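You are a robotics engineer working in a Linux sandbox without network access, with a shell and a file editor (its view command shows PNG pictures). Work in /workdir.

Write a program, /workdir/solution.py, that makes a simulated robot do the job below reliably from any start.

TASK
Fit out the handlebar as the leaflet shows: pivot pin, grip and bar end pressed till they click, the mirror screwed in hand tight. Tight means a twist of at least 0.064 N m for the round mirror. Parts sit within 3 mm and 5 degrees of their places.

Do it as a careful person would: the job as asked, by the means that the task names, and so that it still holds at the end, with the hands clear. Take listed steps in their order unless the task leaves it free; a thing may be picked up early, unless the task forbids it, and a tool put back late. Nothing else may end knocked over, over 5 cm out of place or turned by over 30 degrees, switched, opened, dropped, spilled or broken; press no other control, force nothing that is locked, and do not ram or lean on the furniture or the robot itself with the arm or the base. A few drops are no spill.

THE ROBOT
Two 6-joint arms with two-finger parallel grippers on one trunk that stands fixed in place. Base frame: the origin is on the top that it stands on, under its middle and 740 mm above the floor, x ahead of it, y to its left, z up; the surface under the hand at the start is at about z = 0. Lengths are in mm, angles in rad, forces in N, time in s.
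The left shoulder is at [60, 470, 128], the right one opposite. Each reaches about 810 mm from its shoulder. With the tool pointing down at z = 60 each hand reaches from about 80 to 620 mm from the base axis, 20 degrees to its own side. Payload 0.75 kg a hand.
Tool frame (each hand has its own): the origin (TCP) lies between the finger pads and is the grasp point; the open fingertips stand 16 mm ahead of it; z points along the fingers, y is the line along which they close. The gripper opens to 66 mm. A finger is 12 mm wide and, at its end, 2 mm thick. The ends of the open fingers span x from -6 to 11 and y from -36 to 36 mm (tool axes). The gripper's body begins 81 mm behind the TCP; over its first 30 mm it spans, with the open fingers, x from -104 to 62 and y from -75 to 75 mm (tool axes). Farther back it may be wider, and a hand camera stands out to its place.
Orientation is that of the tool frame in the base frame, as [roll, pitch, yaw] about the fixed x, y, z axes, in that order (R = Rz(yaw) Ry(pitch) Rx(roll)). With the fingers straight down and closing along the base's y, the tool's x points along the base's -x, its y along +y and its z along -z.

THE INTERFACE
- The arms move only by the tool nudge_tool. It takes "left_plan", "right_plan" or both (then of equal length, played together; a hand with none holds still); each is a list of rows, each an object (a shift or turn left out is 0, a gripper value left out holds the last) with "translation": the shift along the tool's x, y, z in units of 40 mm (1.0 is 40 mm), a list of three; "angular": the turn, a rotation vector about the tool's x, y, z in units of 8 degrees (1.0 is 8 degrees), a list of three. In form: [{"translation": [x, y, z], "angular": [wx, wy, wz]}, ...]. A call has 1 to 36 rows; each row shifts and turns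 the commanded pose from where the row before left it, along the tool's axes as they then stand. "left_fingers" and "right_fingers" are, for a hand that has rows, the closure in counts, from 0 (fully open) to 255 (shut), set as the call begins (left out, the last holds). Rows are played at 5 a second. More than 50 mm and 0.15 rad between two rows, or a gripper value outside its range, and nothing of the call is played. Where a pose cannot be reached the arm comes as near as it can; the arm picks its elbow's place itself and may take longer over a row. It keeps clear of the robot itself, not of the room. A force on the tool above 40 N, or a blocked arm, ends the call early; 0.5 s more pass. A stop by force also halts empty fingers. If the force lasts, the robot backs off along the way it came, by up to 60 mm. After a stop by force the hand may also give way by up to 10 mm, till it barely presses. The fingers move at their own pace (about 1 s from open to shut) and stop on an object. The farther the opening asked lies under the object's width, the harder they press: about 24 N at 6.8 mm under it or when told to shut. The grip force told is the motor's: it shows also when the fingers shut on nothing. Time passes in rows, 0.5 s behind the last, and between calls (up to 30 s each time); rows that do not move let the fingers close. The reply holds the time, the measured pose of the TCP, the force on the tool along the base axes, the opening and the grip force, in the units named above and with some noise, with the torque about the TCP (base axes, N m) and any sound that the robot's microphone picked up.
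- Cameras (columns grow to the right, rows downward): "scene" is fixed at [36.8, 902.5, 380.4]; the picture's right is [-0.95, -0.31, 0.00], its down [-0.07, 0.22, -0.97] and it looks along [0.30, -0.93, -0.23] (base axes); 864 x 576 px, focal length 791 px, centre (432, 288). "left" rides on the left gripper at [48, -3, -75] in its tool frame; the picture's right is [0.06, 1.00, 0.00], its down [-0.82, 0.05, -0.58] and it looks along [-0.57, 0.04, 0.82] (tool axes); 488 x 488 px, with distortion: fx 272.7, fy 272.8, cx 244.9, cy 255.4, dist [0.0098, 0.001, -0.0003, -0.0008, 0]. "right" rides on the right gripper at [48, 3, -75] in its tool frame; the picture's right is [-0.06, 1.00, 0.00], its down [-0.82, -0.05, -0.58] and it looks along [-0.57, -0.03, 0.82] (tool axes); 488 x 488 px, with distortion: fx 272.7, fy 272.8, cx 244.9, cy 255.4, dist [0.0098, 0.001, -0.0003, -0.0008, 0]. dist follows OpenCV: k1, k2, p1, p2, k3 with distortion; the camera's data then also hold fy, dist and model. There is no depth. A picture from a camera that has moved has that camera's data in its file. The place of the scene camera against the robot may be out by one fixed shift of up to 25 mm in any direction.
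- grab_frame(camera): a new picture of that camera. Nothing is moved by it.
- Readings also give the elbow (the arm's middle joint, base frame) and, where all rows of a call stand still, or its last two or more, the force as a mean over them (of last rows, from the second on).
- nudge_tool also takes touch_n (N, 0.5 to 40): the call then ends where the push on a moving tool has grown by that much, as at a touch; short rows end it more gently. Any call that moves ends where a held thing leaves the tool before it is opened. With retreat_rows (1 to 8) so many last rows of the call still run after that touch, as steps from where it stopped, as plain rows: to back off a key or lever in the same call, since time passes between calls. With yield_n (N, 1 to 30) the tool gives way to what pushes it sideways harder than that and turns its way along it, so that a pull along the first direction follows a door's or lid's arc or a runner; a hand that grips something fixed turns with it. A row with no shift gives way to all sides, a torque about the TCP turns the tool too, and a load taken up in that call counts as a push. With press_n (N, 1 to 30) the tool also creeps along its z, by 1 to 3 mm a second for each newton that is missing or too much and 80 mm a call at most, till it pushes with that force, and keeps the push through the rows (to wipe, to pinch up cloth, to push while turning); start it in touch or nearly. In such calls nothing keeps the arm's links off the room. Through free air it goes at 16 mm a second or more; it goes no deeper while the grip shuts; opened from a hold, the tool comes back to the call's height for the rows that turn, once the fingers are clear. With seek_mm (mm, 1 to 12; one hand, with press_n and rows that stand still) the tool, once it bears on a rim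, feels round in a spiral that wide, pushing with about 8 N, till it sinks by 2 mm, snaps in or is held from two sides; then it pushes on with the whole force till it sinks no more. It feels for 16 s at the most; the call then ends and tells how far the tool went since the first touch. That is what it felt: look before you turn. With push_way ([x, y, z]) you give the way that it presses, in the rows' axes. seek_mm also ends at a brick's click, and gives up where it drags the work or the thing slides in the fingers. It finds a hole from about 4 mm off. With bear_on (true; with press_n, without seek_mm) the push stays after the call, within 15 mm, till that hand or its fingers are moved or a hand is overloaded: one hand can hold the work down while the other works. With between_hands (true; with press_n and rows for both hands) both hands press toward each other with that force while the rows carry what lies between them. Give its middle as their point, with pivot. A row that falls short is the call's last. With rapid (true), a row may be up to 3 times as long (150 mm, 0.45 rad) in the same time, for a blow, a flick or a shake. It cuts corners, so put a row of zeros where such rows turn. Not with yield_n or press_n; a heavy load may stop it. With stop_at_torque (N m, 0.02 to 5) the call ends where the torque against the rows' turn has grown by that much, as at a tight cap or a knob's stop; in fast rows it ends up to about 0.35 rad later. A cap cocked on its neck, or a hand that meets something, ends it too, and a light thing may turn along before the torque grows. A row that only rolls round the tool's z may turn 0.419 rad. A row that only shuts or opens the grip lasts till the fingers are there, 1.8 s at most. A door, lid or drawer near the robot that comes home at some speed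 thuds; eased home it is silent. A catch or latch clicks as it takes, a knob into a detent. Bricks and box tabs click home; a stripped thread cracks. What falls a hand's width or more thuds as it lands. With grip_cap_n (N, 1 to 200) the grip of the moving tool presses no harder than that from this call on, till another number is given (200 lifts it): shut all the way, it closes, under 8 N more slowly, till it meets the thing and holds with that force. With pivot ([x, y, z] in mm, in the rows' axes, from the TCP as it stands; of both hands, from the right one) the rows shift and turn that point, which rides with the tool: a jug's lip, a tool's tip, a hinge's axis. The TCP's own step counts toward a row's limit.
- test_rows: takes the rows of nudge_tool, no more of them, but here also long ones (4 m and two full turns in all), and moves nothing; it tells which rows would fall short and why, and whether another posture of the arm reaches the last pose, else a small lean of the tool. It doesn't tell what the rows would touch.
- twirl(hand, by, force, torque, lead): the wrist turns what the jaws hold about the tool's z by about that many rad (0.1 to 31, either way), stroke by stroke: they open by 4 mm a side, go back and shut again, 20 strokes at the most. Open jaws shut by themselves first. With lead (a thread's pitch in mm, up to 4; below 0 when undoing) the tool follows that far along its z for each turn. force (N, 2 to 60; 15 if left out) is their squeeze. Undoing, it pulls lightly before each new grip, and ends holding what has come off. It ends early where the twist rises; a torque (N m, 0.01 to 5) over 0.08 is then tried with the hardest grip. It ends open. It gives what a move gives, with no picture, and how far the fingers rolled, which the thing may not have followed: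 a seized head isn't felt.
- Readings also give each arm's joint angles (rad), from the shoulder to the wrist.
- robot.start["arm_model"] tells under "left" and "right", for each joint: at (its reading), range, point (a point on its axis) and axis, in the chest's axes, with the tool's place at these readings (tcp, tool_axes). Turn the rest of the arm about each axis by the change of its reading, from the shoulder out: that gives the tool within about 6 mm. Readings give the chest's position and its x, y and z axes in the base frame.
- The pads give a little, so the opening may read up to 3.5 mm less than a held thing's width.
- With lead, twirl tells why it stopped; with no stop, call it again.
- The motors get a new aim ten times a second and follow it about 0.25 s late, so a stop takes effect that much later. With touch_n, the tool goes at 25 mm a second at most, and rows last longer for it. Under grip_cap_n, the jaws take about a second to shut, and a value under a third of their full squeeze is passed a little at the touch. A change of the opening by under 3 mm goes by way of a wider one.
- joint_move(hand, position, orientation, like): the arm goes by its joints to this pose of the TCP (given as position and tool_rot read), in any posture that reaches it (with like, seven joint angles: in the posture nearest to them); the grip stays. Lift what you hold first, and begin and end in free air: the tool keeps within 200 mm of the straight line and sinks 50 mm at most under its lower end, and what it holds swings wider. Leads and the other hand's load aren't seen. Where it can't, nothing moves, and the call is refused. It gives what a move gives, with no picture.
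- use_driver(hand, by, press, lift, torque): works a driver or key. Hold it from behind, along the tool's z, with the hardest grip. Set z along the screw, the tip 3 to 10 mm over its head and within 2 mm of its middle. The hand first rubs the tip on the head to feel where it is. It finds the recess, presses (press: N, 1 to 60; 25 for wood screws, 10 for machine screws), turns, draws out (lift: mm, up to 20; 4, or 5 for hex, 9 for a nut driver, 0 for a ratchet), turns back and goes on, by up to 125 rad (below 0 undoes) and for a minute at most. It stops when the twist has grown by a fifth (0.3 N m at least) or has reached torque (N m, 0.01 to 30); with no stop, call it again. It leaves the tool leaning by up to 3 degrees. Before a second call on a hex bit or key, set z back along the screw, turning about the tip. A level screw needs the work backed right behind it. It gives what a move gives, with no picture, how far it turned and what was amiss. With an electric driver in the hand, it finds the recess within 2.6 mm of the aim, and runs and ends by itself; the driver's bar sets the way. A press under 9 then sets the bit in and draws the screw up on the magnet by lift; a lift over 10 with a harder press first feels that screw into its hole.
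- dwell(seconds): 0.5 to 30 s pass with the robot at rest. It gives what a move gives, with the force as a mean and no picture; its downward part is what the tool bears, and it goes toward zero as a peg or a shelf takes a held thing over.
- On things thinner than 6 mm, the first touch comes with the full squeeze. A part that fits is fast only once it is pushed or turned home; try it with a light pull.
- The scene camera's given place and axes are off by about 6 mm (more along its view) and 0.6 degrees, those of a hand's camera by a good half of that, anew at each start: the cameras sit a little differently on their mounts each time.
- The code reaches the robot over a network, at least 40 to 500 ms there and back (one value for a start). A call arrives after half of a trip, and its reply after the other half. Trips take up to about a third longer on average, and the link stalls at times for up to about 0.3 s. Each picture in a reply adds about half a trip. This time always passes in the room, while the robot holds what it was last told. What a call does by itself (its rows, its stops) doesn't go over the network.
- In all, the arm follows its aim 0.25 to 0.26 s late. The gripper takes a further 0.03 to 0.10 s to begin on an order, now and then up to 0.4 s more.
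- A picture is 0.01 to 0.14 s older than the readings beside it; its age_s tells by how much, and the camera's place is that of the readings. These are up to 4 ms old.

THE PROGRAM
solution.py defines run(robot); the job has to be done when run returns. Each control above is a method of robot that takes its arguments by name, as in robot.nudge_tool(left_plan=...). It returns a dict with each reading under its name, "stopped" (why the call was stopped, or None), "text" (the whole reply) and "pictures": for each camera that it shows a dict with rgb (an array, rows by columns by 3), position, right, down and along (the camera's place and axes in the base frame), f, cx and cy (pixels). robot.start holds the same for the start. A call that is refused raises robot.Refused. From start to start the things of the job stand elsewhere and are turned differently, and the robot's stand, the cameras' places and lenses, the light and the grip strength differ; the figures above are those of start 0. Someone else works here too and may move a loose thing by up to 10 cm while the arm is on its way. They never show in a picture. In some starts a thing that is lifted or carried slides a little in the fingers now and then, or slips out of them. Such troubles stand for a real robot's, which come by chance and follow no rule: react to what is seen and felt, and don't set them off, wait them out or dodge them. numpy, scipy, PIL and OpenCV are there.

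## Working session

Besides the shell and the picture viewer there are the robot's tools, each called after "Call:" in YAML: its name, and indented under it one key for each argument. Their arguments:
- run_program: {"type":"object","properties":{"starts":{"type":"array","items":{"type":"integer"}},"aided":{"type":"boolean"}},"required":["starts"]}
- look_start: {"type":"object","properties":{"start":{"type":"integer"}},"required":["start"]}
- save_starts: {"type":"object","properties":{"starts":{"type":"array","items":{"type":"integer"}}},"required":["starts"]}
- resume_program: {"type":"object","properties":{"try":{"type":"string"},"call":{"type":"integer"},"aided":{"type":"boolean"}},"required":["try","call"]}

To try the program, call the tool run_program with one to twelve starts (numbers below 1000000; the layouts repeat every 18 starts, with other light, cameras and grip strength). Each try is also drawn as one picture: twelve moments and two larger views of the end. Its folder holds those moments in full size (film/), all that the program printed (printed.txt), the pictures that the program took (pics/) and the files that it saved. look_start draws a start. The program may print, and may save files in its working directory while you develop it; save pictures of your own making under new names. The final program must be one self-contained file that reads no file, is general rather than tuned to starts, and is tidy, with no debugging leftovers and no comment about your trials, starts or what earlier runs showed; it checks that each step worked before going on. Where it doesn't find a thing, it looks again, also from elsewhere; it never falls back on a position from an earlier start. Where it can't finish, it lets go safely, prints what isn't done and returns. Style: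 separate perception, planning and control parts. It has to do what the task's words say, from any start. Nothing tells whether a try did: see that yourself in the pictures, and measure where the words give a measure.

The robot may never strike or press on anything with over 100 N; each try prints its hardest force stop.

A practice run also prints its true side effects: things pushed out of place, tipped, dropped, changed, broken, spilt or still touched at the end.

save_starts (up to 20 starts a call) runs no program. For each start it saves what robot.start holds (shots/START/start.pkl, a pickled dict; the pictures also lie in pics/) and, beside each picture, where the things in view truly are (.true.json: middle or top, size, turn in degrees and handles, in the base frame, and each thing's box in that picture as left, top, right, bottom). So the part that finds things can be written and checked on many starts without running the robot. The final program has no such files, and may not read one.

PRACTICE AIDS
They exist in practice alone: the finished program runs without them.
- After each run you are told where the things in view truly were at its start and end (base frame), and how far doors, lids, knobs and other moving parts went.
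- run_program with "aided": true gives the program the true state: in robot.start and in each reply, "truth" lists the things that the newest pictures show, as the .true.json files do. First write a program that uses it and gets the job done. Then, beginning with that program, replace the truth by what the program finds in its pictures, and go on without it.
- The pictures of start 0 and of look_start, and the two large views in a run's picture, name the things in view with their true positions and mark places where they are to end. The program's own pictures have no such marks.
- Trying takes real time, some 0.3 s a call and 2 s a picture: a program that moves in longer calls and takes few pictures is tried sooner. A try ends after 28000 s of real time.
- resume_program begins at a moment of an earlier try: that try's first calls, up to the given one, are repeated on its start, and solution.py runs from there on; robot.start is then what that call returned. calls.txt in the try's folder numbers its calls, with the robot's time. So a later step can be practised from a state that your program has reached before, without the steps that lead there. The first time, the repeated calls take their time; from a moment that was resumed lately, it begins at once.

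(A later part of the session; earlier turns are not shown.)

Call:
resume_program:
  try: "019_start10"
  call: 506
  aided: true

```text
start 10: the program crashed; ended at 1065 s after 70 calls; force stops 0; side effects: bar mirror is still touched; picture: runs/020_start10/film.png
truly, at the start (base frame, mm): handlebar stub middle [328.0, -48.0, 57.0], turned -90.0 degrees; brake lever middle [141.0, 172.0, 6.0], turned -70.0 degrees; blue thrust ring middle [181.0, -341.0, 30.0], turned -35.0 degrees; throttle tube middle [271.0, -372.0, 31.0], turned -53.0 degrees; pivot pin middle [453.0, 64.0, 17.0], turned 176.0 degrees; hand grip middle [351.0, -343.0, 35.0], turned 118.0 degrees; red bar end middle [215.0, -437.0, 29.0], turned 110.0 degrees; round mirror middle [387.0, 296.0, 95.0], turned -89.0 degrees; lever board middle [301.0, 294.0, 17.0], turned -89.0 degrees; grip board middle [290.0, -365.0, 12.0], turned -70.0 degrees; teal t-shirt middle [213.0, 732.0, 40.0], its own corners (two of the hem, then the upper outer ends) [[278.0, 752.0, 6.0], [266.0, 762.0, 6.0], [298.0, 727.0, 5.0], [249.0, 847.0, 44.0]], the middle of its top edge [165.0, 764.0, 80.0], 12% lying open; washing basket middle [343.0, 734.0, 43.0], turned -90.0 degrees; teal t-shirt middle [465.0, 742.0, 38.0], its own corners (two of the hem, then the upper outer ends) [[337.0, 791.0, 6.0], [407.0, 634.0, 6.0], [484.0, 661.0, 18.0], [428.0, 795.0, 5.0]], the middle of its top edge [508.0, 660.0, 8.0], 13% lying open
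truly, at the end (base frame, mm): handlebar stub middle [259.0, -17.0, 57.0], turned -80.0 degrees; brake lever middle [305.0, -11.0, 82.0], turned -84.0 degrees; blue thrust ring middle [255.0, 6.0, 85.0], turned 10.0 degrees; throttle tube middle [266.0, -55.0, 85.0], turned -171.0 degrees; pivot pin middle [282.0, 60.0, 93.0], turned 93.0 degrees; hand grip middle [267.0, -60.0, 85.0], turned -171.0 degrees; red bar end middle [277.0, -116.0, 85.0], turned 16.0 degrees; round mirror middle [245.0, 56.0, 185.0], turned 78.0 degrees; lever board middle [301.0, 294.0, 17.0], turned -89.0 degrees; handlebar leaflet middle [601.0, -67.0, 133.0], turned -91.0 degrees; grip board middle [290.0, -365.0, 12.0], turned -70.0 degrees
w 19.5
[546]   q6 1.73 lag [  1.  -5.  17.  -0. -16.   2.] tz -0.03 w 19.5
[547]   q6 2.52 lag [ -2.  -7.  18.   3. -18.   1.] tz 0.04 w 19.5
[551] free mirror d 1.3 aside [0. 0. 0.] ang [-0.1 -0.   0. ] F [9. 1. 5.] w 45.2
[551]   TRUE round mirror [-73.2  -0.3 186. ] yaw 231.0 tilt 0 stub [259.0, -17.0, 57.0] -80.0
[553] w 19.1
[554]   q6 0.14 lag [ -1.  -5.  23.  -2. -20.   3.] tz 0.05 w 19.1
[555]   q6 0.92 lag [ -2.  -4.  20.   1. -17.   4.] tz -0.03 w 19.5
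[556]   q6 1.71 lag [ -1.  -2.  17.   0. -13.   4.] tz 0.03 w 19.1
[557]   q6 2.49 lag [ -0.  -8.  26.  -1. -21.   5.] tz 0.01 w 19.1
[561] free mirror d 0.6 aside [-0.   0.1  0. ] ang [0.  0.1 0. ] F [-9. -1. -7.] w 45.2
[561]   TRUE round mirror [-74.    0.9 186. ] yaw 53.0 tilt 0 stub [259.0, -17.0, 57.0] -80.0
[563] w 19.5
[564]   q6 0.11 lag [ -0.  -5.  21.  -0. -19.   7.] tz 0.04 w 19.5
[565]   q6 0.89 lag [  1.  -6.  21.  -2. -20.   5.] tz 0.0 w 19.5
[566]   q6 1.68 lag [ -1.  -3.  16.   1. -15.   2.] tz 0.03 w 19.5
[567]   q6 2.46 lag [ -1.  -3.  15.  -1. -13.   2.] tz 0.05 w 19.1
[571] free mirror d -0.0 aside [-0. -0.  0.] ang [-0.3  0.   0. ] F [-3. -1. -3.] w 45.2
[571]   TRUE round mirror [-73.2  -0.3 185. ] yaw 234.0 tilt 0 stub [259.0, -17.0, 57.0] -80.0
[573] w 19.5
[574]   q6 0.07 lag [ -0.  -9.  28.  -2. -29.   6.] tz 0.05 w 19.5
[575]   q6 0.80 lag [ -2.  -6.  23.   5. -21.  66.] tz 0.98 w 21.1
[576] REPLY nudge_tool ['stops so far: 1', 'stopped in row 6 (left hand): the arm was blocked; the commanded pose is now the measured one']
Traceback (most recent call last):
  File "solution.py", line 1726, in run
    hand.follow([at(yaw - a, g) for a in np.linspace(0, np.pi / 4, 5)], pace=26); yaw -= np.pi / 4
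    ~~~~~~~~~~~^^^^^^^^^^^^^^^^^^^^^^^^^^^^^^^^^^^^^^^^^^^^^^^^^^^^^^^^^^^^^^^^^
  File "solution.py", line 1311, in follow
    self.rig.play({self: aims}, **options)
    ~~~~~~~~~~~~~^^^^^^^^^^^^^^^^^^^^^^^^^
  File "solution.py", line 1693, in _my_play
    try: _play(self, aims, **o)
         ~~~~~^^^^^^^^^^^^^^^^^
  File "solution.py", line 1401, in play
    raise Setback(f"a move ended early ({reply['stopped'] or 'out of reach'})")
<run_path>.Setback: a move ended early (stopped in row 6 (left hand): the arm was blocked; the commanded pose is now the measured one)
```

```bash
cd /workdir; ls; wc -l src/*.py dev/*.py; cat build.sh
```

```text
build.sh
dev
pics
runs
shots
solution.py
src
start0
   198 src/a_geometry.py
   158 src/b_shapes.py
    78 src/b_tarm.py
   310 src/c_vision.py
   199 src/d_world.py
   276 src/f_plan.py
   190 src/g_control.py
   200 src/h_skills.py
    24 dev/arm_err.py
    34 dev/base0.py
    48 dev/cal_parts.py
    24 dev/cal_stub.py
    33 dev/calfn.py
    73 dev/calib.py
   112 dev/explore6.py
    98 dev/hooks.py
    67 dev/k0.py
    33 dev/kin0.py
    64 dev/lib.py
    14 dev/sheet.py
    28 dev/x1.py
    16 dev/x2.py
    18 dev/x3.py
    17 dev/x4.py
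    10 dev/x5.py
    19 dev/x6.py
    25 dev/x7.py
  2366 total
#!/bin/bash
# ./build.sh            -> final solution.py from src/
# ./build.sh dev/x.py   -> src + dev hooks + that experiment
cd /workdir
cat src/*.py > solution.py
if [ -n "$1" ]; then cat dev/hooks.py "$@" >> solution.py; fi
python -c "import ast;ast.parse(open('solution.py').read())" && wc -l solution.py
```

```bash
cd /workdir; cat src/a_geometry.py src/b_shapes.py
```

```text
"""Fit out a handlebar: lever, pivot pin, thrust ring, throttle tube, grip, bar end, mirror.

Lengths are in mm and angles in rad unless a name says otherwise. Poses are 4 x 4 matrices.
"""
import functools
import itertools
from dataclasses import dataclass, field

import cv2
import numpy as np
from scipy.optimize import least_squares
from scipy.spatial import ConvexHull
from scipy.spatial.transform import Rotation

# ======================================================================================
# Geometry
# ======================================================================================

DEG = np.pi / 180
EX, EY, EZ = np.eye(3)


def rotation(vector):
    return cv2.Rodrigues(np.asarray(vector, float).reshape(3, 1))[0]


def rotation_vector(matrix):
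    return Rotation.from_matrix(matrix[:3, :3]).as_rotvec()


def pose(position=(0, 0, 0), turn=None):
    matrix = np.eye(4)
    matrix[:3, 3] = position
    if turn is not None:
        matrix[:3, :3] = turn
    return matrix


def shift(x=0.0, y=0.0, z=0.0):
    return pose((x, y, z))


def spin(axis, angle):
    return pose(turn=rotation(np.asarray(axis) * angle))


def flat_pose(x, y, yaw, z=0.0):
    return pose((x, y, z), rotation(EZ * yaw))


def yaw_of(matrix):
    return np.arctan2(matrix[1, 0], matrix[0, 0])


def inverse(matrix):
    return pose(-matrix[:3, :3].T @ matrix[:3, 3], matrix[:3, :3].T)


def place(matrix, points):
    return np.asarray(points, float) @ matrix[:3, :3].T + matrix[:3, 3]


def step_pose(step):
    """The pose of a six-vector: a shift and a rotation vector."""
    return pose(step[:3], rotation(step[3:]))


def step_between(first, second):
    """The six-vector that leads from one pose to another, in the axes of the first."""
    relative = inverse(first) @ second
    return np.r_[relative[:3, 3], rotation_vector(relative)]


def blend(first, second, share):
    return first @ step_pose(step_between(first, second) * share)


def unit(vector):
    return np.asarray(vector, float) / np.linalg.norm(vector)


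def wrap(angle):
    return (angle + np.pi) % (2 * np.pi) - np.pi


def turn_between(first, second):
    """The least rotation that takes one direction to another."""
    axis = np.cross(first, second)
    sine = np.linalg.norm(axis)
    return rotation(axis * np.arctan2(sine, np.dot(first, second)) / max(sine, 1e-12))


def spread(shifts, turns_deg):
    """A pose covariance from standard deviations along and about the axes."""
    return np.diag(np.r_[np.ones(3) * shifts, np.ones(3) * turns_deg * DEG] ** 2)


def carrier(frame):
    """The matrix that takes a small step of some frame to the step of a frame placed within it."""
    turn, (x, y, z) = frame[:3, :3].T, frame[:3, 3]
    change = np.zeros((6, 6))
    change[:3, :3] = change[3:, 3:] = turn
    change[:3, 3:] = turn @ np.array([[0, z, -y], [-z, 0, x], [y, -x, 0]])
    return change


def carried(covariance, frame):
    return carrier(frame) @ covariance @ carrier(frame).T


class Piece:
    """A convex solid of one paint. Trust is the weight of its edges in a fit."""

    def __init__(self, points, paint, trust=1.0, creases=True):
        self.points, self.paint, self.trust = np.array(points, float), paint, trust
        hull = ConvexHull(self.points)
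        self.planes = hull.equations[np.unique(hull.equations.round(5), axis=0, return_index=True)[1]]
        self.low, self.high = self.points.min(0), self.points.max(0)
        self.centre = (self.low + self.high) / 2
        self.radius = np.linalg.norm(self.points - self.centre, axis=1).max()
        face = np.repeat(np.arange(len(hull.simplices)), 3)
        other = hull.neighbors.ravel()
        ends = hull.simplices[:, [[1, 2], [0, 2], [0, 1]]].reshape(-1, 2)
        first, second = hull.equations[face], hull.equations[other]
        bend = np.sum(first[:, :3] * second[:, :3], axis=1)
        keep = (face < other) & (bend < 0.99999)
        self.ends, self.first, self.second = ends[keep], first[keep], second[keep]
        self.crease = (bend[keep] < 0.6) & creases

    def depth(self, points):
        """How far points lie outside (above 0) or inside (below 0)."""
        return (points @ self.planes[:, :3].T + self.planes[:, 3]).max(axis=1)

    def hides(self, eye, points, grow):
        """Which points cannot be seen from the eye, with the solid grown by a margin."""
        rays = points - eye
        share = np.clip(rays @ (self.centre - eye) / np.sum(rays ** 2, axis=1), 0, 1)
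        near = np.linalg.norm(eye + rays * share[:, None] - self.centre, axis=1) < self.radius + grow + 1
        if not near.any():
            return near
        start = self.planes[:, :3] @ eye + self.planes[:, 3] - grow
        slope = rays[near] @ self.planes[:, :3].T
        cut = -start / np.where(np.abs(slope) < 1e-9, 1e-9, slope)
        enter = np.where(slope < 0, cut, 0).max(axis=1, initial=0)
        leave = np.where(slope >= 0, cut, 1).min(axis=1, initial=1)
        near[near] = enter < leave
        return near


def box(x, y, z, paint, bevel=0.0, **options):
    corners = np.array(list(itertools.product(x, y, z)), float)
    if bevel:
        inward = -np.sign(corners - corners.mean(0)) * bevel
        corners = np.vstack([corners + inward * (1 - axis) for axis in np.eye(3)])
    return Piece(corners, paint, **options)


def lathe(axis, profile, paint, at=(0, 0, 0), sides=32, **options):
    """A solid of revolution about x, y or z (0, 1, 2) from (height, radius) pairs."""
    points = []
    for height, radius in profile:
        angles = np.arange(sides if radius else 1) * 2 * np.pi / sides
        ring = np.c_[np.full(len(angles), height), radius * np.cos(angles), radius * np.sin(angles)]
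        points.append(np.roll(ring, axis, axis=1))
    return Piece(np.vstack(points) + at, paint, **options)


def rod(axis, start, end, radius, paint, **options):
    return lathe(axis, [(start, radius), (end, radius)], paint, **options)


def hole(axis, height, side, radius, **options):
    """The mouth of a bore, as a flat mark on the face that looks to one side (1 or -1)."""
    return lathe(axis, [(height + 0.02 * side, radius), (height + 0.06 * side, 0)], None, **options)


def prism(outline, z, paint, **options):
    return Piece([(x, y, height) for x, y in outline for height in z], paint, **options)


def ball(centre, radius, paint, **options):
    profile = [(-radius * np.cos(a), radius * np.sin(a)) for a in np.linspace(0, np.pi, 11)[1:-1]]
    return lathe(0, [(-radius, 0)] + profile + [(radius, 0)], paint, at=centre, sides=20,
                 creases=False, **options)


def bent_rod(path, width, height, paint, **options):
    """Pieces of an oval rod along a path in the plane z = 0; width and height are half axes."""
    path = np.c_[np.array(path, float), np.zeros(len(path))]
    along = np.diff(path, axis=0)
    along /= np.linalg.norm(along, axis=1)[:, None]
    across = np.cross(EZ, np.vstack([along[:1], along[:-1] + along[1:], along[-1:]]))
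    angles = np.arange(20)[:, None] * np.pi / 10
    rings = [point + unit(side) * w * np.cos(angles) + EZ * h * np.sin(angles)
             for point, side, w, h in zip(path, across, width, height)]
    return [Piece(np.vstack(pair), paint, creases=False, **options) for pair in zip(rings, rings[1:])]


# ======================================================================================
# The things of the job
# ======================================================================================
# Stub frame: origin under the middle of the plate, x along the bar to its free end, y to the
# lever's side. Each part is drawn the way round that it sits on the stub.

BAR_Z, BAR_END, BAR_RADIUS = 85.7, 100.3, 11.0
BOSS = np.array([-74.0, 0.0, 113.3])
PIN_HOLE = np.array([-72.05, 36.1, 95.9])
BOARD_TOP = 8.7
MIRROR_HEAD = 122.9


def stub_shape():
    bar = (0, 0, BAR_Z)
    bolts = [lathe(2, [(105.7, 5.7), (110.1, 5.7)], "brass", at=(-119.1, y, 0), sides=6, trust=0.3)
             for y in (-13, 13)]
    return bolts + [
        box((-140, 140), (-60, 60), (0, 14), "navy"),
        box((-134.9, -103.3), (-19.7, 19.7), (14, 105.7), "navy", bevel=1.2),
        rod(0, -103.3, -87.6, 10.5, "steel", at=bar, trust=0.3),
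        rod(0, -26, 68.8, 10.5, "steel", at=bar, trust=0.5),
        rod(0, 68.8, BAR_END, 9.9, "steel", at=bar, trust=0.5),
        box((-87.6, -60.3), (-16.5, 26.4), (70.2, 99.6), "black", bevel=1.2),
        rod(2, 99.6, BOSS[2], 9.45, "black", at=BOSS * (1, 1, 0)),
        hole(2, BOSS[2], 1, 4.2, at=BOSS * (1, 1, 0)),
        box((-88, -58.2), (26.4, 48), (89.9, 95.9), "black"),
        box((-88, -58.2), (26.4, 48), (75.5, 81.2), "black"),
        box((-88, -81.7), (26.4, 48), (81.2, 89.9), "black"),
        hole(2, PIN_HOLE[2], 1, 3.05, at=PIN_HOLE * (1, 1, 0)),
        lathe(0, [(-56, 20.85), (-53.15, 23.7), (-28.85, 23.7), (-26, 20.85)], "black", at=bar),
        box((-48.9, -33), (-12.1, 3.9), (108, 113.5), "red", bevel=1),
        rod(1, -27.5, -22, 4.9, "yellow", at=(-41, 0, 82.2))]


def lever_shape():
    path = [(29.7, 14.7), (48.9, 24.9), (75.8, 25.4), (112.3, 23.9), (140.6, 28.9)]
    return [box((-8.9, 13.7), (-9.0, 10.2), (-3.9, 3.9), "steel"),
            hole(2, 3.9, 1, 3.25), hole(2, -3.9, -1, 3.25),
            prism([(13.7, -4.1), (33, 11.2), (27.8, 17.5), (13.7, 10.4)], (-3.5, 3.5), "steel"),
            *bent_rod(path, [4.15, 4.1, 4.4, 3.9, 4.3], [6.0] * 5, "steel"),
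            ball((147.4, 30.6, 0), 7.7, "steel")]


def pin_shape():
    return [rod(2, -16.5, 4.4, 2.9, "brass", trust=0.5),
            lathe(2, [(4.4, 6.4), (15.8, 6.4), (16.5, 5.7)], "brass")]


def ring_shape():
    return [rod(0, -2.5, 2.5, 18, "blue"), hole(0, 2.5, 1, 12.4), hole(0, -2.5, -1, 12.4)]


def tube_shape():
    return [rod(0, -59.5, -54.6, 19, "cream"), rod(0, -54.6, 59.5, 13.5, "cream"),
            hole(0, -59.5, -1, 11.4), hole(0, 59.5, 1, 11.4)]


def grip_shape():
    return [rod(0, -59, -55.6, 21.8, "black"), rod(0, -55.6, 52, 17.1, "black"),
            rod(0, 52, 56.1, 18, "mint"), rod(0, 56.1, 59, 16.9, "black"),
            hole(0, -59, -1, 13.8), hole(0, 59, 1, 13.8)]


def bar_end_shape():
    return [lathe(0, [(-28, 6.5), (-25.6, 8.04), (0, 8.04)], "black"), rod(0, 0, 5.2, 10.9, "steel"),
            lathe(0, [(5.2, 15.4), (22.8, 15.4), (28, 11.1)], "red")]


def mirror_shape():
    """The origin is the tip of the thread; the glass looks along -y."""
    head = (0, 0, MIRROR_HEAD)
    nut = [(8.1 * np.sin(angle), 8.1 * np.cos(angle)) for angle in np.arange(6) * np.pi / 3]
    return [lathe(1, [(-8.4, 41.8), (-0.9, 41.7), (5.9, 32.6), (9.4, 19), (11, 0)], "black", at=head, sides=48),
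            hole(1, -8.4, -1, 39.3, at=head, sides=48),
            rod(2, 24, 82, 4.5, "steel", trust=0.7),
            prism(nut, (10, 24), "steel", trust=0.5),
            rod(2, 0, 10, 4, "steel", trust=0.5)]


def block(x, y, half_x, half_y, top, **options):
    return box((x - half_x, x + half_x), (y - half_y, y + half_y), (BOARD_TOP, top), "wood", **options)


def board_shape(blocks):
    return [box((-110, 110), (-140, 140), (0, BOARD_TOP), "board")] + blocks


def lever_board_shape():
    return board_shape([block(0, 85.3, 13.4, 13.4, 22.2), block(-66.3, -24.9, 13.8, 13.8, 20.1),
                        block(25, 0, 6.8, 12.9, 19.5), block(40, -95, 6, 6, 33)])


def grip_board_shape():
    cradles = [(-35, -20, 15), (35, -20, 15), (-35, 65, 18), (35, 65, 18), (22, -95, 11), (56, -95, 15)]
    return board_shape([block(x, y, 4, half, 22, trust=0) for x, y, half in cradles]
                       + [block(-60, -95, 7, 15, 21, trust=0)])


def leaflet_shape():
    """The sloping sheet and its prop; the origin is the middle of its lower edge, x points away."""
    return [Piece([(x, y, z) for x, z in ((0, 0), (150, 265), (193, 0)) for y in (-210, 210)], "paper")]


def robot_stand_shape():
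    feet = [rod(2, 0, 100, 105, "black", at=(60, y, 0), sides=12, trust=0) for y in (-470, 470)]
    return feet + [rod(2, 0, 700, 60, "black", sides=12, trust=0)]


ARM_LINK = [rod(2, -35, 335, 45, "black", sides=12, trust=0)]
HAND_CAMERA = [box((32, 68), (-22, 22), (-110, -66), "black", trust=0)]


@functools.lru_cache(maxsize=None)
def gripper_shape(width):
    """The fingers at a whole number of millimetres of opening, and the body behind them."""
    wedge = [(8.6, -0.1, 16), (8.6, 1.8, 16), (-1.3, -0.1, 16), (-1.3, 1.8, 16),
             (-25.1, 6.5, -50), (-25.1, 20, -50), (19, 6, -37), (20.2, 26.1, -40.7)]
    root = [(x, y, z) for x, z in ((-25, -50), (21, -38), (26, -44), (28, -52), (26, -80), (-25, -80))
            for y in (6.5, 29)]
    pieces = [box((-32, 32), (-75, 75), (-110, -78), "black", trust=0),
              box((-104, 32), (-28, 28), (-220, -105), "black", trust=0)]
    for side in (-1, 1):
        for points, trust in ((wedge, 1), (root, 0)):
            pieces.append(Piece((np.array(points) + EY * width / 2) * (1, side, 1), "black",
                                trust=trust, creases=False))
    return pieces


@dataclass(eq=False)
class Kind:
    """A sort of thing. A part has a seat on the stub and comes off it along its axis."""
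    name: str
    shape: list
    seat: np.ndarray = None
    axis: np.ndarray = None
    round: bool = False


STUB = Kind("handlebar stub", stub_shape())
LEVER_BOARD = Kind("lever board", lever_board_shape())
GRIP_BOARD = Kind("grip board", grip_board_shape())
LEAFLET = Kind("leaflet", leaflet_shape())
STAND = Kind("robot stand", robot_stand_shape())
LEVER = Kind("brake lever", lever_shape(), shift(*PIN_HOLE[:2], 85.55), EY)
PIN = Kind("pivot pin", pin_shape(), shift(*PIN_HOLE - 5.6 * EZ), EZ, True)
RING = Kind("thrust ring", ring_shape(), shift(-23.5, 0, BAR_Z), EX, True)
TUBE = Kind("throttle tube", tube_shape(), shift(38.5, 0, BAR_Z), EX, True)
GRIP = Kind("hand grip", grip_shape(), shift(43, 0, BAR_Z), EX, True)
PLUG = Kind("bar end", bar_end_shape(), shift(BAR_END, 0, BAR_Z), EX, True)
MIRROR = Kind("mirror", mirror_shape(), shift(*BOSS - 10 * EZ), EZ)
PARTS = (LEVER, PIN, RING, TUBE, GRIP, PLUG, MIRROR)

HOLDERS = {RING: (GRIP_BOARD, shift(-60, -95, 30)), TUBE: (GRIP_BOARD, shift(-0.5, -20, 31)),
           GRIP: (GRIP_BOARD, shift(-1, 65, 35)), PLUG: (GRIP_BOARD, shift(42, -95, 29)),
           MIRROR: (LEVER_BOARD, shift(0, 85.3, 12))}
```

```bash
cd /workdir; cat src/b_tarm.py src/c_vision.py
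```

```text
# ======================================================================================
# The arms' kinematics
# ======================================================================================

SHOULDERS = {"left": np.array([60.0, 470, 128]), "right": np.array([60.0, -470, 128])}
OTHER = {"left": "right", "right": "left"}
UPPER_ARM, ELBOW_OFFSET = np.hypot(300, 59.55), np.arctan2(59.55, 300)
FOREARM, WRIST_TO_TOOL = 300.0, 199.7
JOINT_LOW = np.array([-2.6, -1.3, 0.47, -2.4, 0.3, -2.92])
JOINT_HIGH = np.array([2.6, 1.1, 2.85, 2.4, 2.08, 2.92])


def turns_about(axis, angles):
    first, second = (axis + 1) % 3, (axis + 2) % 3
    turns = np.zeros(np.shape(angles) + (3, 3))
    turns[..., axis, axis] = 1
    turns[..., first, first] = turns[..., second, second] = np.cos(angles)
    turns[..., second, first] = np.sin(angles)
    turns[..., first, second] = -np.sin(angles)
    return turns


@dataclass
class Posture:
    """Where an arm is for one or many sets of joint angles."""
    tool: np.ndarray
    elbow: np.ndarray
    wrist: np.ndarray
    axes: list


def posture(side, joints):
    q = np.moveaxis(np.asarray(joints), -1, 0)
    waist = turns_about(2, q[0])
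    elbow = SHOULDERS[side] + UPPER_ARM * (waist @ turns_about(1, q[1] + ELBOW_OFFSET))[..., 2]
    forearm = waist @ turns_about(1, q[1] + q[2]) @ turns_about(2, q[3])
    wrist = elbow + FOREARM * forearm[..., 2]
    hand = forearm @ turns_about(1, q[4]) @ turns_about(2, q[5])
    tool = np.tile(np.eye(4), wrist.shape[:-1] + (1, 1))
    tool[..., :3, :3], tool[..., :3, 3] = hand, wrist + WRIST_TO_TOOL * hand[..., 2]
    axes = [waist[..., 2], waist[..., 1], waist[..., 1], forearm[..., 2], forearm[..., 1], hand[..., 2]]
    return Posture(tool, elbow, wrist, axes)


def jacobian(side, joints, point=None):
    """Shift of a point (the TCP if none is given) and turn of the tool per joint, in base axes."""
    arm = posture(side, joints)
    point = arm.tool[:3, 3] if point is None else point
    pivots = np.array([SHOULDERS[side]] * 2 + [arm.elbow] + [arm.wrist] * 3)
    return np.c_[np.cross(arm.axes, point - pivots), arm.axes].T


def solve_joints(side, tools):
    """The elbow-up joint angles for one or many tool poses; out of reach, the arm is straight."""
    reach = tools[..., :3, 3] - WRIST_TO_TOOL * tools[..., :3, 2] - SHOULDERS[side]
    x, y, z = np.moveaxis(reach, -1, 0)
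    cosine = np.clip((x * x + y * y + z * z - UPPER_ARM ** 2 - FOREARM ** 2) / (2 * UPPER_ARM * FOREARM), -1, 1)
    waist, bend = np.arctan2(y, x), np.arccos(cosine)
    lift = np.arctan2(np.hypot(x, y), z) - np.arctan2(FOREARM * np.sin(bend), UPPER_ARM + FOREARM * cosine)
    hand = turns_about(1, -lift - bend) @ turns_about(2, -waist) @ tools[..., :3, :3]
    return np.stack([waist, lift - ELBOW_OFFSET, bend + ELBOW_OFFSET,
                     np.arctan2(hand[..., 1, 2], hand[..., 0, 2]), np.arccos(np.clip(hand[..., 2, 2], -1, 1)),
                     np.arctan2(hand[..., 2, 1], -hand[..., 2, 0])], axis=-1)


def joint_room(joints):
    """How far the joints are from the nearest of their working limits."""
    return np.minimum(joints - JOINT_LOW, JOINT_HIGH - joints).min(axis=-1)


def arm_solids(side, tool, width):
    """The gripper and the links of an arm, as shapes and their poses."""
    links = posture(side, solve_joints(side, tool))
    joints = (SHOULDERS[side], links.elbow), (links.elbow, links.wrist)
    return [(gripper_shape(round(width)), tool), (HAND_CAMERA, tool)] + [
        (ARM_LINK, pose(start, turn_between(EZ, unit(end - start)))) for start, end in joints]




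# ======================================================================================
# Perception: pictures and the fitting of shapes to their edges
# ======================================================================================

# Ranges of log(red / green), log(blue / green) and log(brightness / the mat's) for each paint.
MAT_COLOUR = np.array([95.0, 126.0, 109.0])
PAINTS = {"mat": [(-0.33, -0.2), (-0.19, -0.08), (-0.7, 0.2)],
          "navy": [(-0.32, -0.15), (0.11, 0.3), (-1.1, 0.2)],
          "blue": [(-0.45, -0.18), (0.32, 0.55), (-0.4, 0.5)],
          "red": [(0.5, 1.15), (-0.15, 0.0), (-0.7, 0.3)],
          "mint": [(-0.47, -0.32), (-0.17, -0.08), (0.15, 0.6)],
          "brass": [(-0.15, 0.1), (-0.42, -0.24), (-0.6, 0.6)],
          "wood": [(0.13, 0.23), (-0.42, -0.22), (-0.9, 0.45)],
          "cream": [(-0.03, 0.05), (-0.11, 0.03), (0.2, 0.9)],
          "board": [(-0.01, 0.05), (-0.13, -0.04), (0.0, 0.8)],
          "paper": [(-0.03, 0.04), (-0.05, 0.05), (0.3, 0.95)],
          "steel": [(-0.08, 0.05), (-0.11, 0.05), (-0.2, 0.9)],
          "black": [(-0.12, 0.05), (-0.08, 0.1), (-3.0, -0.2)]}
PAINT_SLACK = (0.04, 0.04, 0.12)
TELLING_PAINTS = ("blue", "red", "brass", "black", "cream")


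def paint_odds(colours, paint):
    """How well balanced colours agree with a paint, from 0 to 1."""
    red, green, blue = (np.log(colours[..., i] + 8) for i in range(3))
    values = red - green, blue - green, np.log((colours.mean(axis=-1) + 8) / (MAT_COLOUR.mean() + 8))
    excess = sum(((value - np.clip(value, *limits)) / slack) ** 2
                 for value, limits, slack in zip(values, PAINTS[paint], PAINT_SLACK))
    return np.exp(-0.5 * excess).astype(np.float32)


def colour_balance(picture):
    """The gains that give the green mat its standard colour."""
    colours = cv2.blur(picture["rgb"], (5, 5))[::3, ::3].reshape(-1, 3).astype(float)
    red, green, blue = colours.T
    mat = colours[(green > 1.15 * red) & (green > 1.08 * blue) & (green > 40)]
    if len(mat) < 300:
        return np.ones(3)
    return MAT_COLOUR / np.median(mat[mat[:, 1] >= np.median(mat[:, 1])], axis=0)


def hidden_from(eye, points, covers, grow=1.2):
    """Which points lie behind one of the covering solids."""
    result = np.zeros(len(points), bool)
    for shape, where in covers:
        back = inverse(where)
        local_eye, local = place(back, eye), place(back, points)
        for piece in shape:
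            if piece.paint:
                result |= piece.hides(local_eye, local, grow)
    return result


class View:
    """One picture, the pose of its camera in the base frame, and what hides parts of it."""

    def __init__(self, picture, camera, covers=(), balance=(1, 1, 1)):
        self.rgb = picture["rgb"].astype(np.float32) * np.float32(balance)
        self.smooth = cv2.GaussianBlur(self.rgb, (0, 0), 0.7)
        self.focal = np.array([picture["f"], picture.get("fy", picture["f"])])
        self.middle = np.array([picture["cx"], picture["cy"]]) - 0.5
        self.lens = np.array(picture.get("dist", np.zeros(5)), float)
        self.size = np.array(self.rgb.shape[1::-1])
        self.camera, self.covers = camera, list(covers)
        self._directions, self._paints = {}, {}

    def project(self, points):
        """Pixels of points given in the camera's frame."""
        depth = np.maximum(points[..., 2], 5.0)
        x, y = np.clip(points[..., 0] / depth, -3, 3), np.clip(points[..., 1] / depth, -3, 3)
        k1, k2, p1, p2, k3 = self.lens
        r2 = np.minimum(x * x + y * y, 2.0)
        gain = 1 + r2 * (k1 + r2 * (k2 + r2 * k3))
        bent = [x * gain + 2 * p1 * x * y + p2 * (r2 + 2 * x * x),
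                y * gain + 2 * p2 * x * y + p1 * (r2 + 2 * y * y)]
        return np.stack(bent, axis=-1) * self.focal + self.middle

    def pixels(self, points):
        return self.project(place(inverse(self.camera), points))

    def rays(self, pixels):
        """Directions in the base frame through pixels."""
        matrix = np.array([[self.focal[0], 0, self.middle[0]], [0, self.focal[1], self.middle[1]], EZ])
        flat = cv2.undistortPoints(np.asarray(pixels, float).reshape(-1, 1, 2), matrix, self.lens)[:, 0]
        return np.c_[flat, np.ones(len(flat))] @ self.camera[:3, :3].T

    def on_level(self, pixels, z):
        rays, eye = self.rays(pixels), self.camera[:3, 3]
        return eye + rays * ((z - eye[2]) / np.minimum(rays[:, 2], -0.02))[:, None]

    def inside(self, pixels, margin=3):
        return np.all((pixels > margin) & (pixels < self.size - 1 - margin), axis=-1)

    def hidden(self, points):
        return hidden_from(self.camera[:3, 3], points, self.covers)

    @staticmethod
    def sample(image, pixels):
        pixels = pixels.astype(np.float32)
        return cv2.remap(image, pixels[..., 0], pixels[..., 1], cv2.INTER_LINEAR,
                         borderMode=cv2.BORDER_CONSTANT)

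    def painted(self, paint):
        if paint not in self._paints:
            self._paints[paint] = paint_odds(self.smooth, paint)
        return self._paints[paint]

    def directions(self, blur):
        """The edge field: the doubled angle of the colour gradient, saturating with contrast."""
        if not self._directions:
            image = np.log(cv2.GaussianBlur(self.rgb, (0, 0), 1.0) + 25)
            gx, gy = (cv2.Sobel(image, -1, dx, 1 - dx, scale=0.125) for dx in (1, 0))
            xx, yy, xy = (gx * gx).sum(2), (gy * gy).sum(2), (gx * gy).sum(2)
            self._directions[0] = np.dstack([xx - yy, 2 * xy]) / (xx + yy + 0.003)[..., None]
        if blur not in self._directions:
            self._directions[blur] = cv2.GaussianBlur(self._directions[0], (0, 0), blur)
        return self._directions[blur]


@dataclass
class Outline:
    """Points on the visible edges of a shape, in the shape's frame."""
    points: np.ndarray
    tangents: np.ndarray
    trust: np.ndarray
    piece: np.ndarray
    source: np.ndarray

    def __getitem__(self, index):
        return Outline(*(values[index] for values in vars(self).values()))

    def __len__(self):
        return len(self.points)


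def outline(shape, where, view, spacing=4.0):
    """Samples the edges of a shape that a view shows, about every so many pixels."""
    to_camera = inverse(view.camera) @ where
    eye = inverse(to_camera)[:3, 3]
    rows = [np.zeros((0, 11))]
    for index, piece in enumerate(shape):
        if not piece.trust:
            continue
        first, second = (faces[:, :3] @ eye + faces[:, 3] > 0 for faces in (piece.first, piece.second))
        ends = piece.ends[(first != second) | (piece.crease & first)]
        if not len(ends):
            continue
        start, end = piece.points[ends[:, 0]], piece.points[ends[:, 1]]
        sight = (start + end) / 2 - eye
        lengths = np.linalg.norm(np.cross(end - start, sight), axis=1) / np.sum(sight ** 2, axis=1)
        marks = np.cumsum(lengths) * view.focal[0]
        step = min(spacing, marks[-1] / 12)
        at = np.arange(step / 2, marks[-1], step)
        edge = np.searchsorted(marks, at)
        share = 1 - (marks[edge] - at) / (lengths[edge] * view.focal[0])
        along = (end - start)[edge]
        rows.append(np.c_[start[edge] + along * share[:, None], along / np.linalg.norm(along, axis=1)[:, None],
                          np.full(len(at), piece.trust), np.full(len(at), index), ends[edge], share])
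    rows = np.vstack(rows)
    found = Outline(rows[:, :3], rows[:, 3:6], rows[:, 6], rows[:, 7].astype(int), rows[:, 8:])
    local = place(to_camera, found.points)
    found = found[(local[:, 2] > 20) & view.inside(view.project(local))]
    seen = ~view.hidden(place(where, found.points))
    sight = eye - found.points
    lifted = found.points + 0.3 * sight / np.linalg.norm(sight, axis=1)[:, None]
    for index, piece in enumerate(shape):
        if piece.paint:
            seen &= ~piece.hides(eye, lifted, -0.1) | (found.piece == index)
    return found[seen]


def edge_normals(view, to_camera, edges):
    pixels = view.project(place(to_camera, edges.points))
    along = view.project(place(to_camera, edges.points + 0.1 * edges.tangents)) - pixels
    along /= np.linalg.norm(along, axis=1)[:, None] + 1e-9
    return pixels, np.c_[-along[:, 1], along[:, 0]]


def edge_peaks(view, pixels, normals, reach):
    """Offsets and strengths of the colour edges on a short line across each sample."""
    offsets = np.arange(-reach - 1, reach + 1.01, 0.5)
    line = pixels[:, None] + normals[:, None] * offsets[:, None]
    along = np.c_[normals[:, 1], -normals[:, 0]][:, None]
    profile = sum(view.sample(view.smooth, line + along * side) for side in (-1.3, 0, 1.3)) / 3
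    slope = np.linalg.norm(profile[:, 3:] - profile[:, :-3], axis=2) / 1.5
    level = (profile[:, 3:] + profile[:, :-3]).mean(axis=2) / 2 + 25
    before, middle, after = slope[:, :-2], slope[:, 1:-1], slope[:, 2:]
    peak = (middle > before) & (middle >= after)
    fine = 0.25 * (before - after) / np.minimum(before - 2 * middle + after, -1e-6)
    contrast = (middle / level[:, 1:-1]) ** 2
    strength = np.where(peak, contrast / (contrast + 0.06 ** 2), 0)
    best = np.argsort(-strength, axis=1)[:, :4]
    where = offsets[1:-4] + 0.75 + np.clip(fine, -0.5, 0.5)
    return np.take_along_axis(where, best, 1), np.take_along_axis(strength, best, 1)


@dataclass
class Fit:
    """A fitted pose, its covariance in its own axes, and how well the picture bears it out."""
    pose: np.ndarray
    covariance: np.ndarray
    support: float = 0.0
    count: int = 0
    information: np.ndarray = field(default_factory=lambda: np.zeros((6, 6)))


def field_scores(view, edges, poses, blur):
    """How well the edge field follows an outline at each of many poses."""
    to_camera = inverse(view.camera) @ poses
    turns = to_camera[:, :3, :3].transpose(0, 2, 1)
    local = edges.points @ turns + to_camera[:, None, :3, 3]
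    heading = edges.tangents @ turns
    tx, ty = (heading[..., i] * local[..., 2] - heading[..., 2] * local[..., i] for i in (0, 1))
    seen = view.sample(view.directions(blur), view.project(local))
    match = (seen[..., 0] * (ty * ty - tx * tx) - seen[..., 1] * 2 * tx * ty) / (tx * tx + ty * ty + 1e-9)
    return match @ edges.trust / edges.trust.sum()


def step_poses(steps):
    poses = np.tile(np.eye(4), (len(steps), 1, 1))
    poses[:, :3, :3], poses[:, :3, 3] = Rotation.from_rotvec(steps[:, 3:]).as_matrix(), steps[:, :3]
    return poses


def search_pose(shape, view, guess, covariance):
    """Coarse alignment: a population of poses drawn round the guess closes in on the edge field."""
    edges = outline(shape, guess, view, 6.0)
    if len(edges) < 8:
        return guess
    edges = edges[::len(edges) // 200 + 1]
    random, weights = np.random.default_rng(0), np.linalg.inv(covariance)
    elite = np.zeros((1, 6))
    steps = random.multivariate_normal(np.zeros(6), covariance, 1500, method="cholesky")
    for blur, scale in ((3, 0.5), (3, 0.35), (2, 0.25), (2, 0.15), (1, 0.1), (1, 0.05), (1, 0)):
        steps = np.vstack([elite, steps])
        scores = field_scores(view, edges, guess @ step_poses(steps), blur)
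        scores -= 0.002 * np.sum(steps @ weights * steps, axis=1)
        elite = steps[np.argsort(-scores)[:25]]
        around = 0.3 * np.cov(elite.T) + 0.5 * scale ** 2 * covariance + 1e-9 * covariance
        steps = np.repeat(elite, 16, 0) + random.multivariate_normal(np.zeros(6), around, 400, method="eigh")
    return guess @ step_pose(elite[0])


def match_edges(shape, view, where, reach):
    """The outline at a pose, the nearby edges, and how each sample moves with the pose."""
    edges = outline(shape, where, view)
    to_camera = inverse(view.camera) @ where
    pixels, normals = edge_normals(view, to_camera, edges)
    if len(edges) < 8:
        return None
    moved = [view.project(place(to_camera, edges.points + 0.01 * axis)) - pixels for axis in np.eye(3)]
    pull = np.stack([np.sum(step * normals, axis=1) for step in moved], axis=1) / 0.01
    offsets, strengths = edge_peaks(view, pixels, normals, reach)
    for index, piece in enumerate(shape):
        own = edges.piece == index
        if piece.paint in TELLING_PAINTS and own.any():
            found = pixels[own, None] + normals[own, None] * offsets[own, :, None]
            inward = np.sign(np.sum((view.project(place(to_camera, piece.centre)) - pixels[own]) * normals[own], 1))
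            inner = found + (normals[own] * inward[:, None] * 1.8)[:, None]
            strengths[own] *= 0.2 + 0.8 * view.sample(view.painted(piece.paint), inner)
    return edges, np.c_[pull, np.cross(edges.points, pull)], offsets, strengths


def soft_match(offsets, strengths, expected, width):
    """Each sample's most likely edge offset and the belief in it."""
    misses = offsets - expected[:, None]
    odds = strengths * np.exp(-0.5 * (misses / width) ** 2)
    total = odds.sum(axis=1)
    return np.sum(odds * offsets, axis=1) / (total + 1e-9), total / (total + 0.25)


def fit_pose(shape, view, guess, covariance, search=True):
    """Fits a shape to a view, starting from a guess with that covariance."""
    where = search_pose(shape, view, guess, covariance) if search else guess
    prior = np.linalg.inv(covariance)
    for reach, widths in ((6, (2.5, 2, 1.5, 1.2)), (4, (1.2, 1, 0.8)), (3, (0.8, 0.7, 0.7))):
        matches = match_edges(shape, view, where, reach)
        if matches is None:
            return Fit(guess, covariance)
        edges, slopes, offsets, strengths = matches
        step, back = np.zeros(6), step_between(where, guess)
        for width in widths:
            target, belief = soft_match(offsets, strengths, slopes @ step, width)
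            weighted = slopes.T * (belief * edges.trust / (width + 0.3) ** 2)
            information = weighted @ slopes
            step = np.linalg.solve(information + prior, weighted @ target + prior @ back)
        where = where @ step_pose(step)
    support = np.average(belief, weights=edges.trust) / 0.8
    return Fit(where, np.linalg.inv(information + prior), support, len(edges), information)


def best_fit(shape, view, guess, covariance):
    """Fits from the guess, and also by a search where the guess may be some pixels off."""
    fit = fit_pose(shape, view, guess, covariance, search=False)
    corners = np.vstack([piece.points[::len(piece.points) // 4] for piece in shape])
    pixels = view.pixels(place(guess, corners))
    shown = view.inside(pixels, -50)
    if not shown.any():
        return fit
    moved = [view.pixels(place(guess @ step_pose(step), corners[shown])) for step in np.linalg.cholesky(covariance).T]
    doubt = np.sqrt(np.sum(np.square(moved - pixels[shown]), axis=(0, 2))).mean()
    if doubt > 2.5 or (doubt > 1 and fit.support < 0.7):
        other = fit_pose(shape, view, guess, covariance)
        if other.support > fit.support + 0.01:
            return other
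    return fit
```

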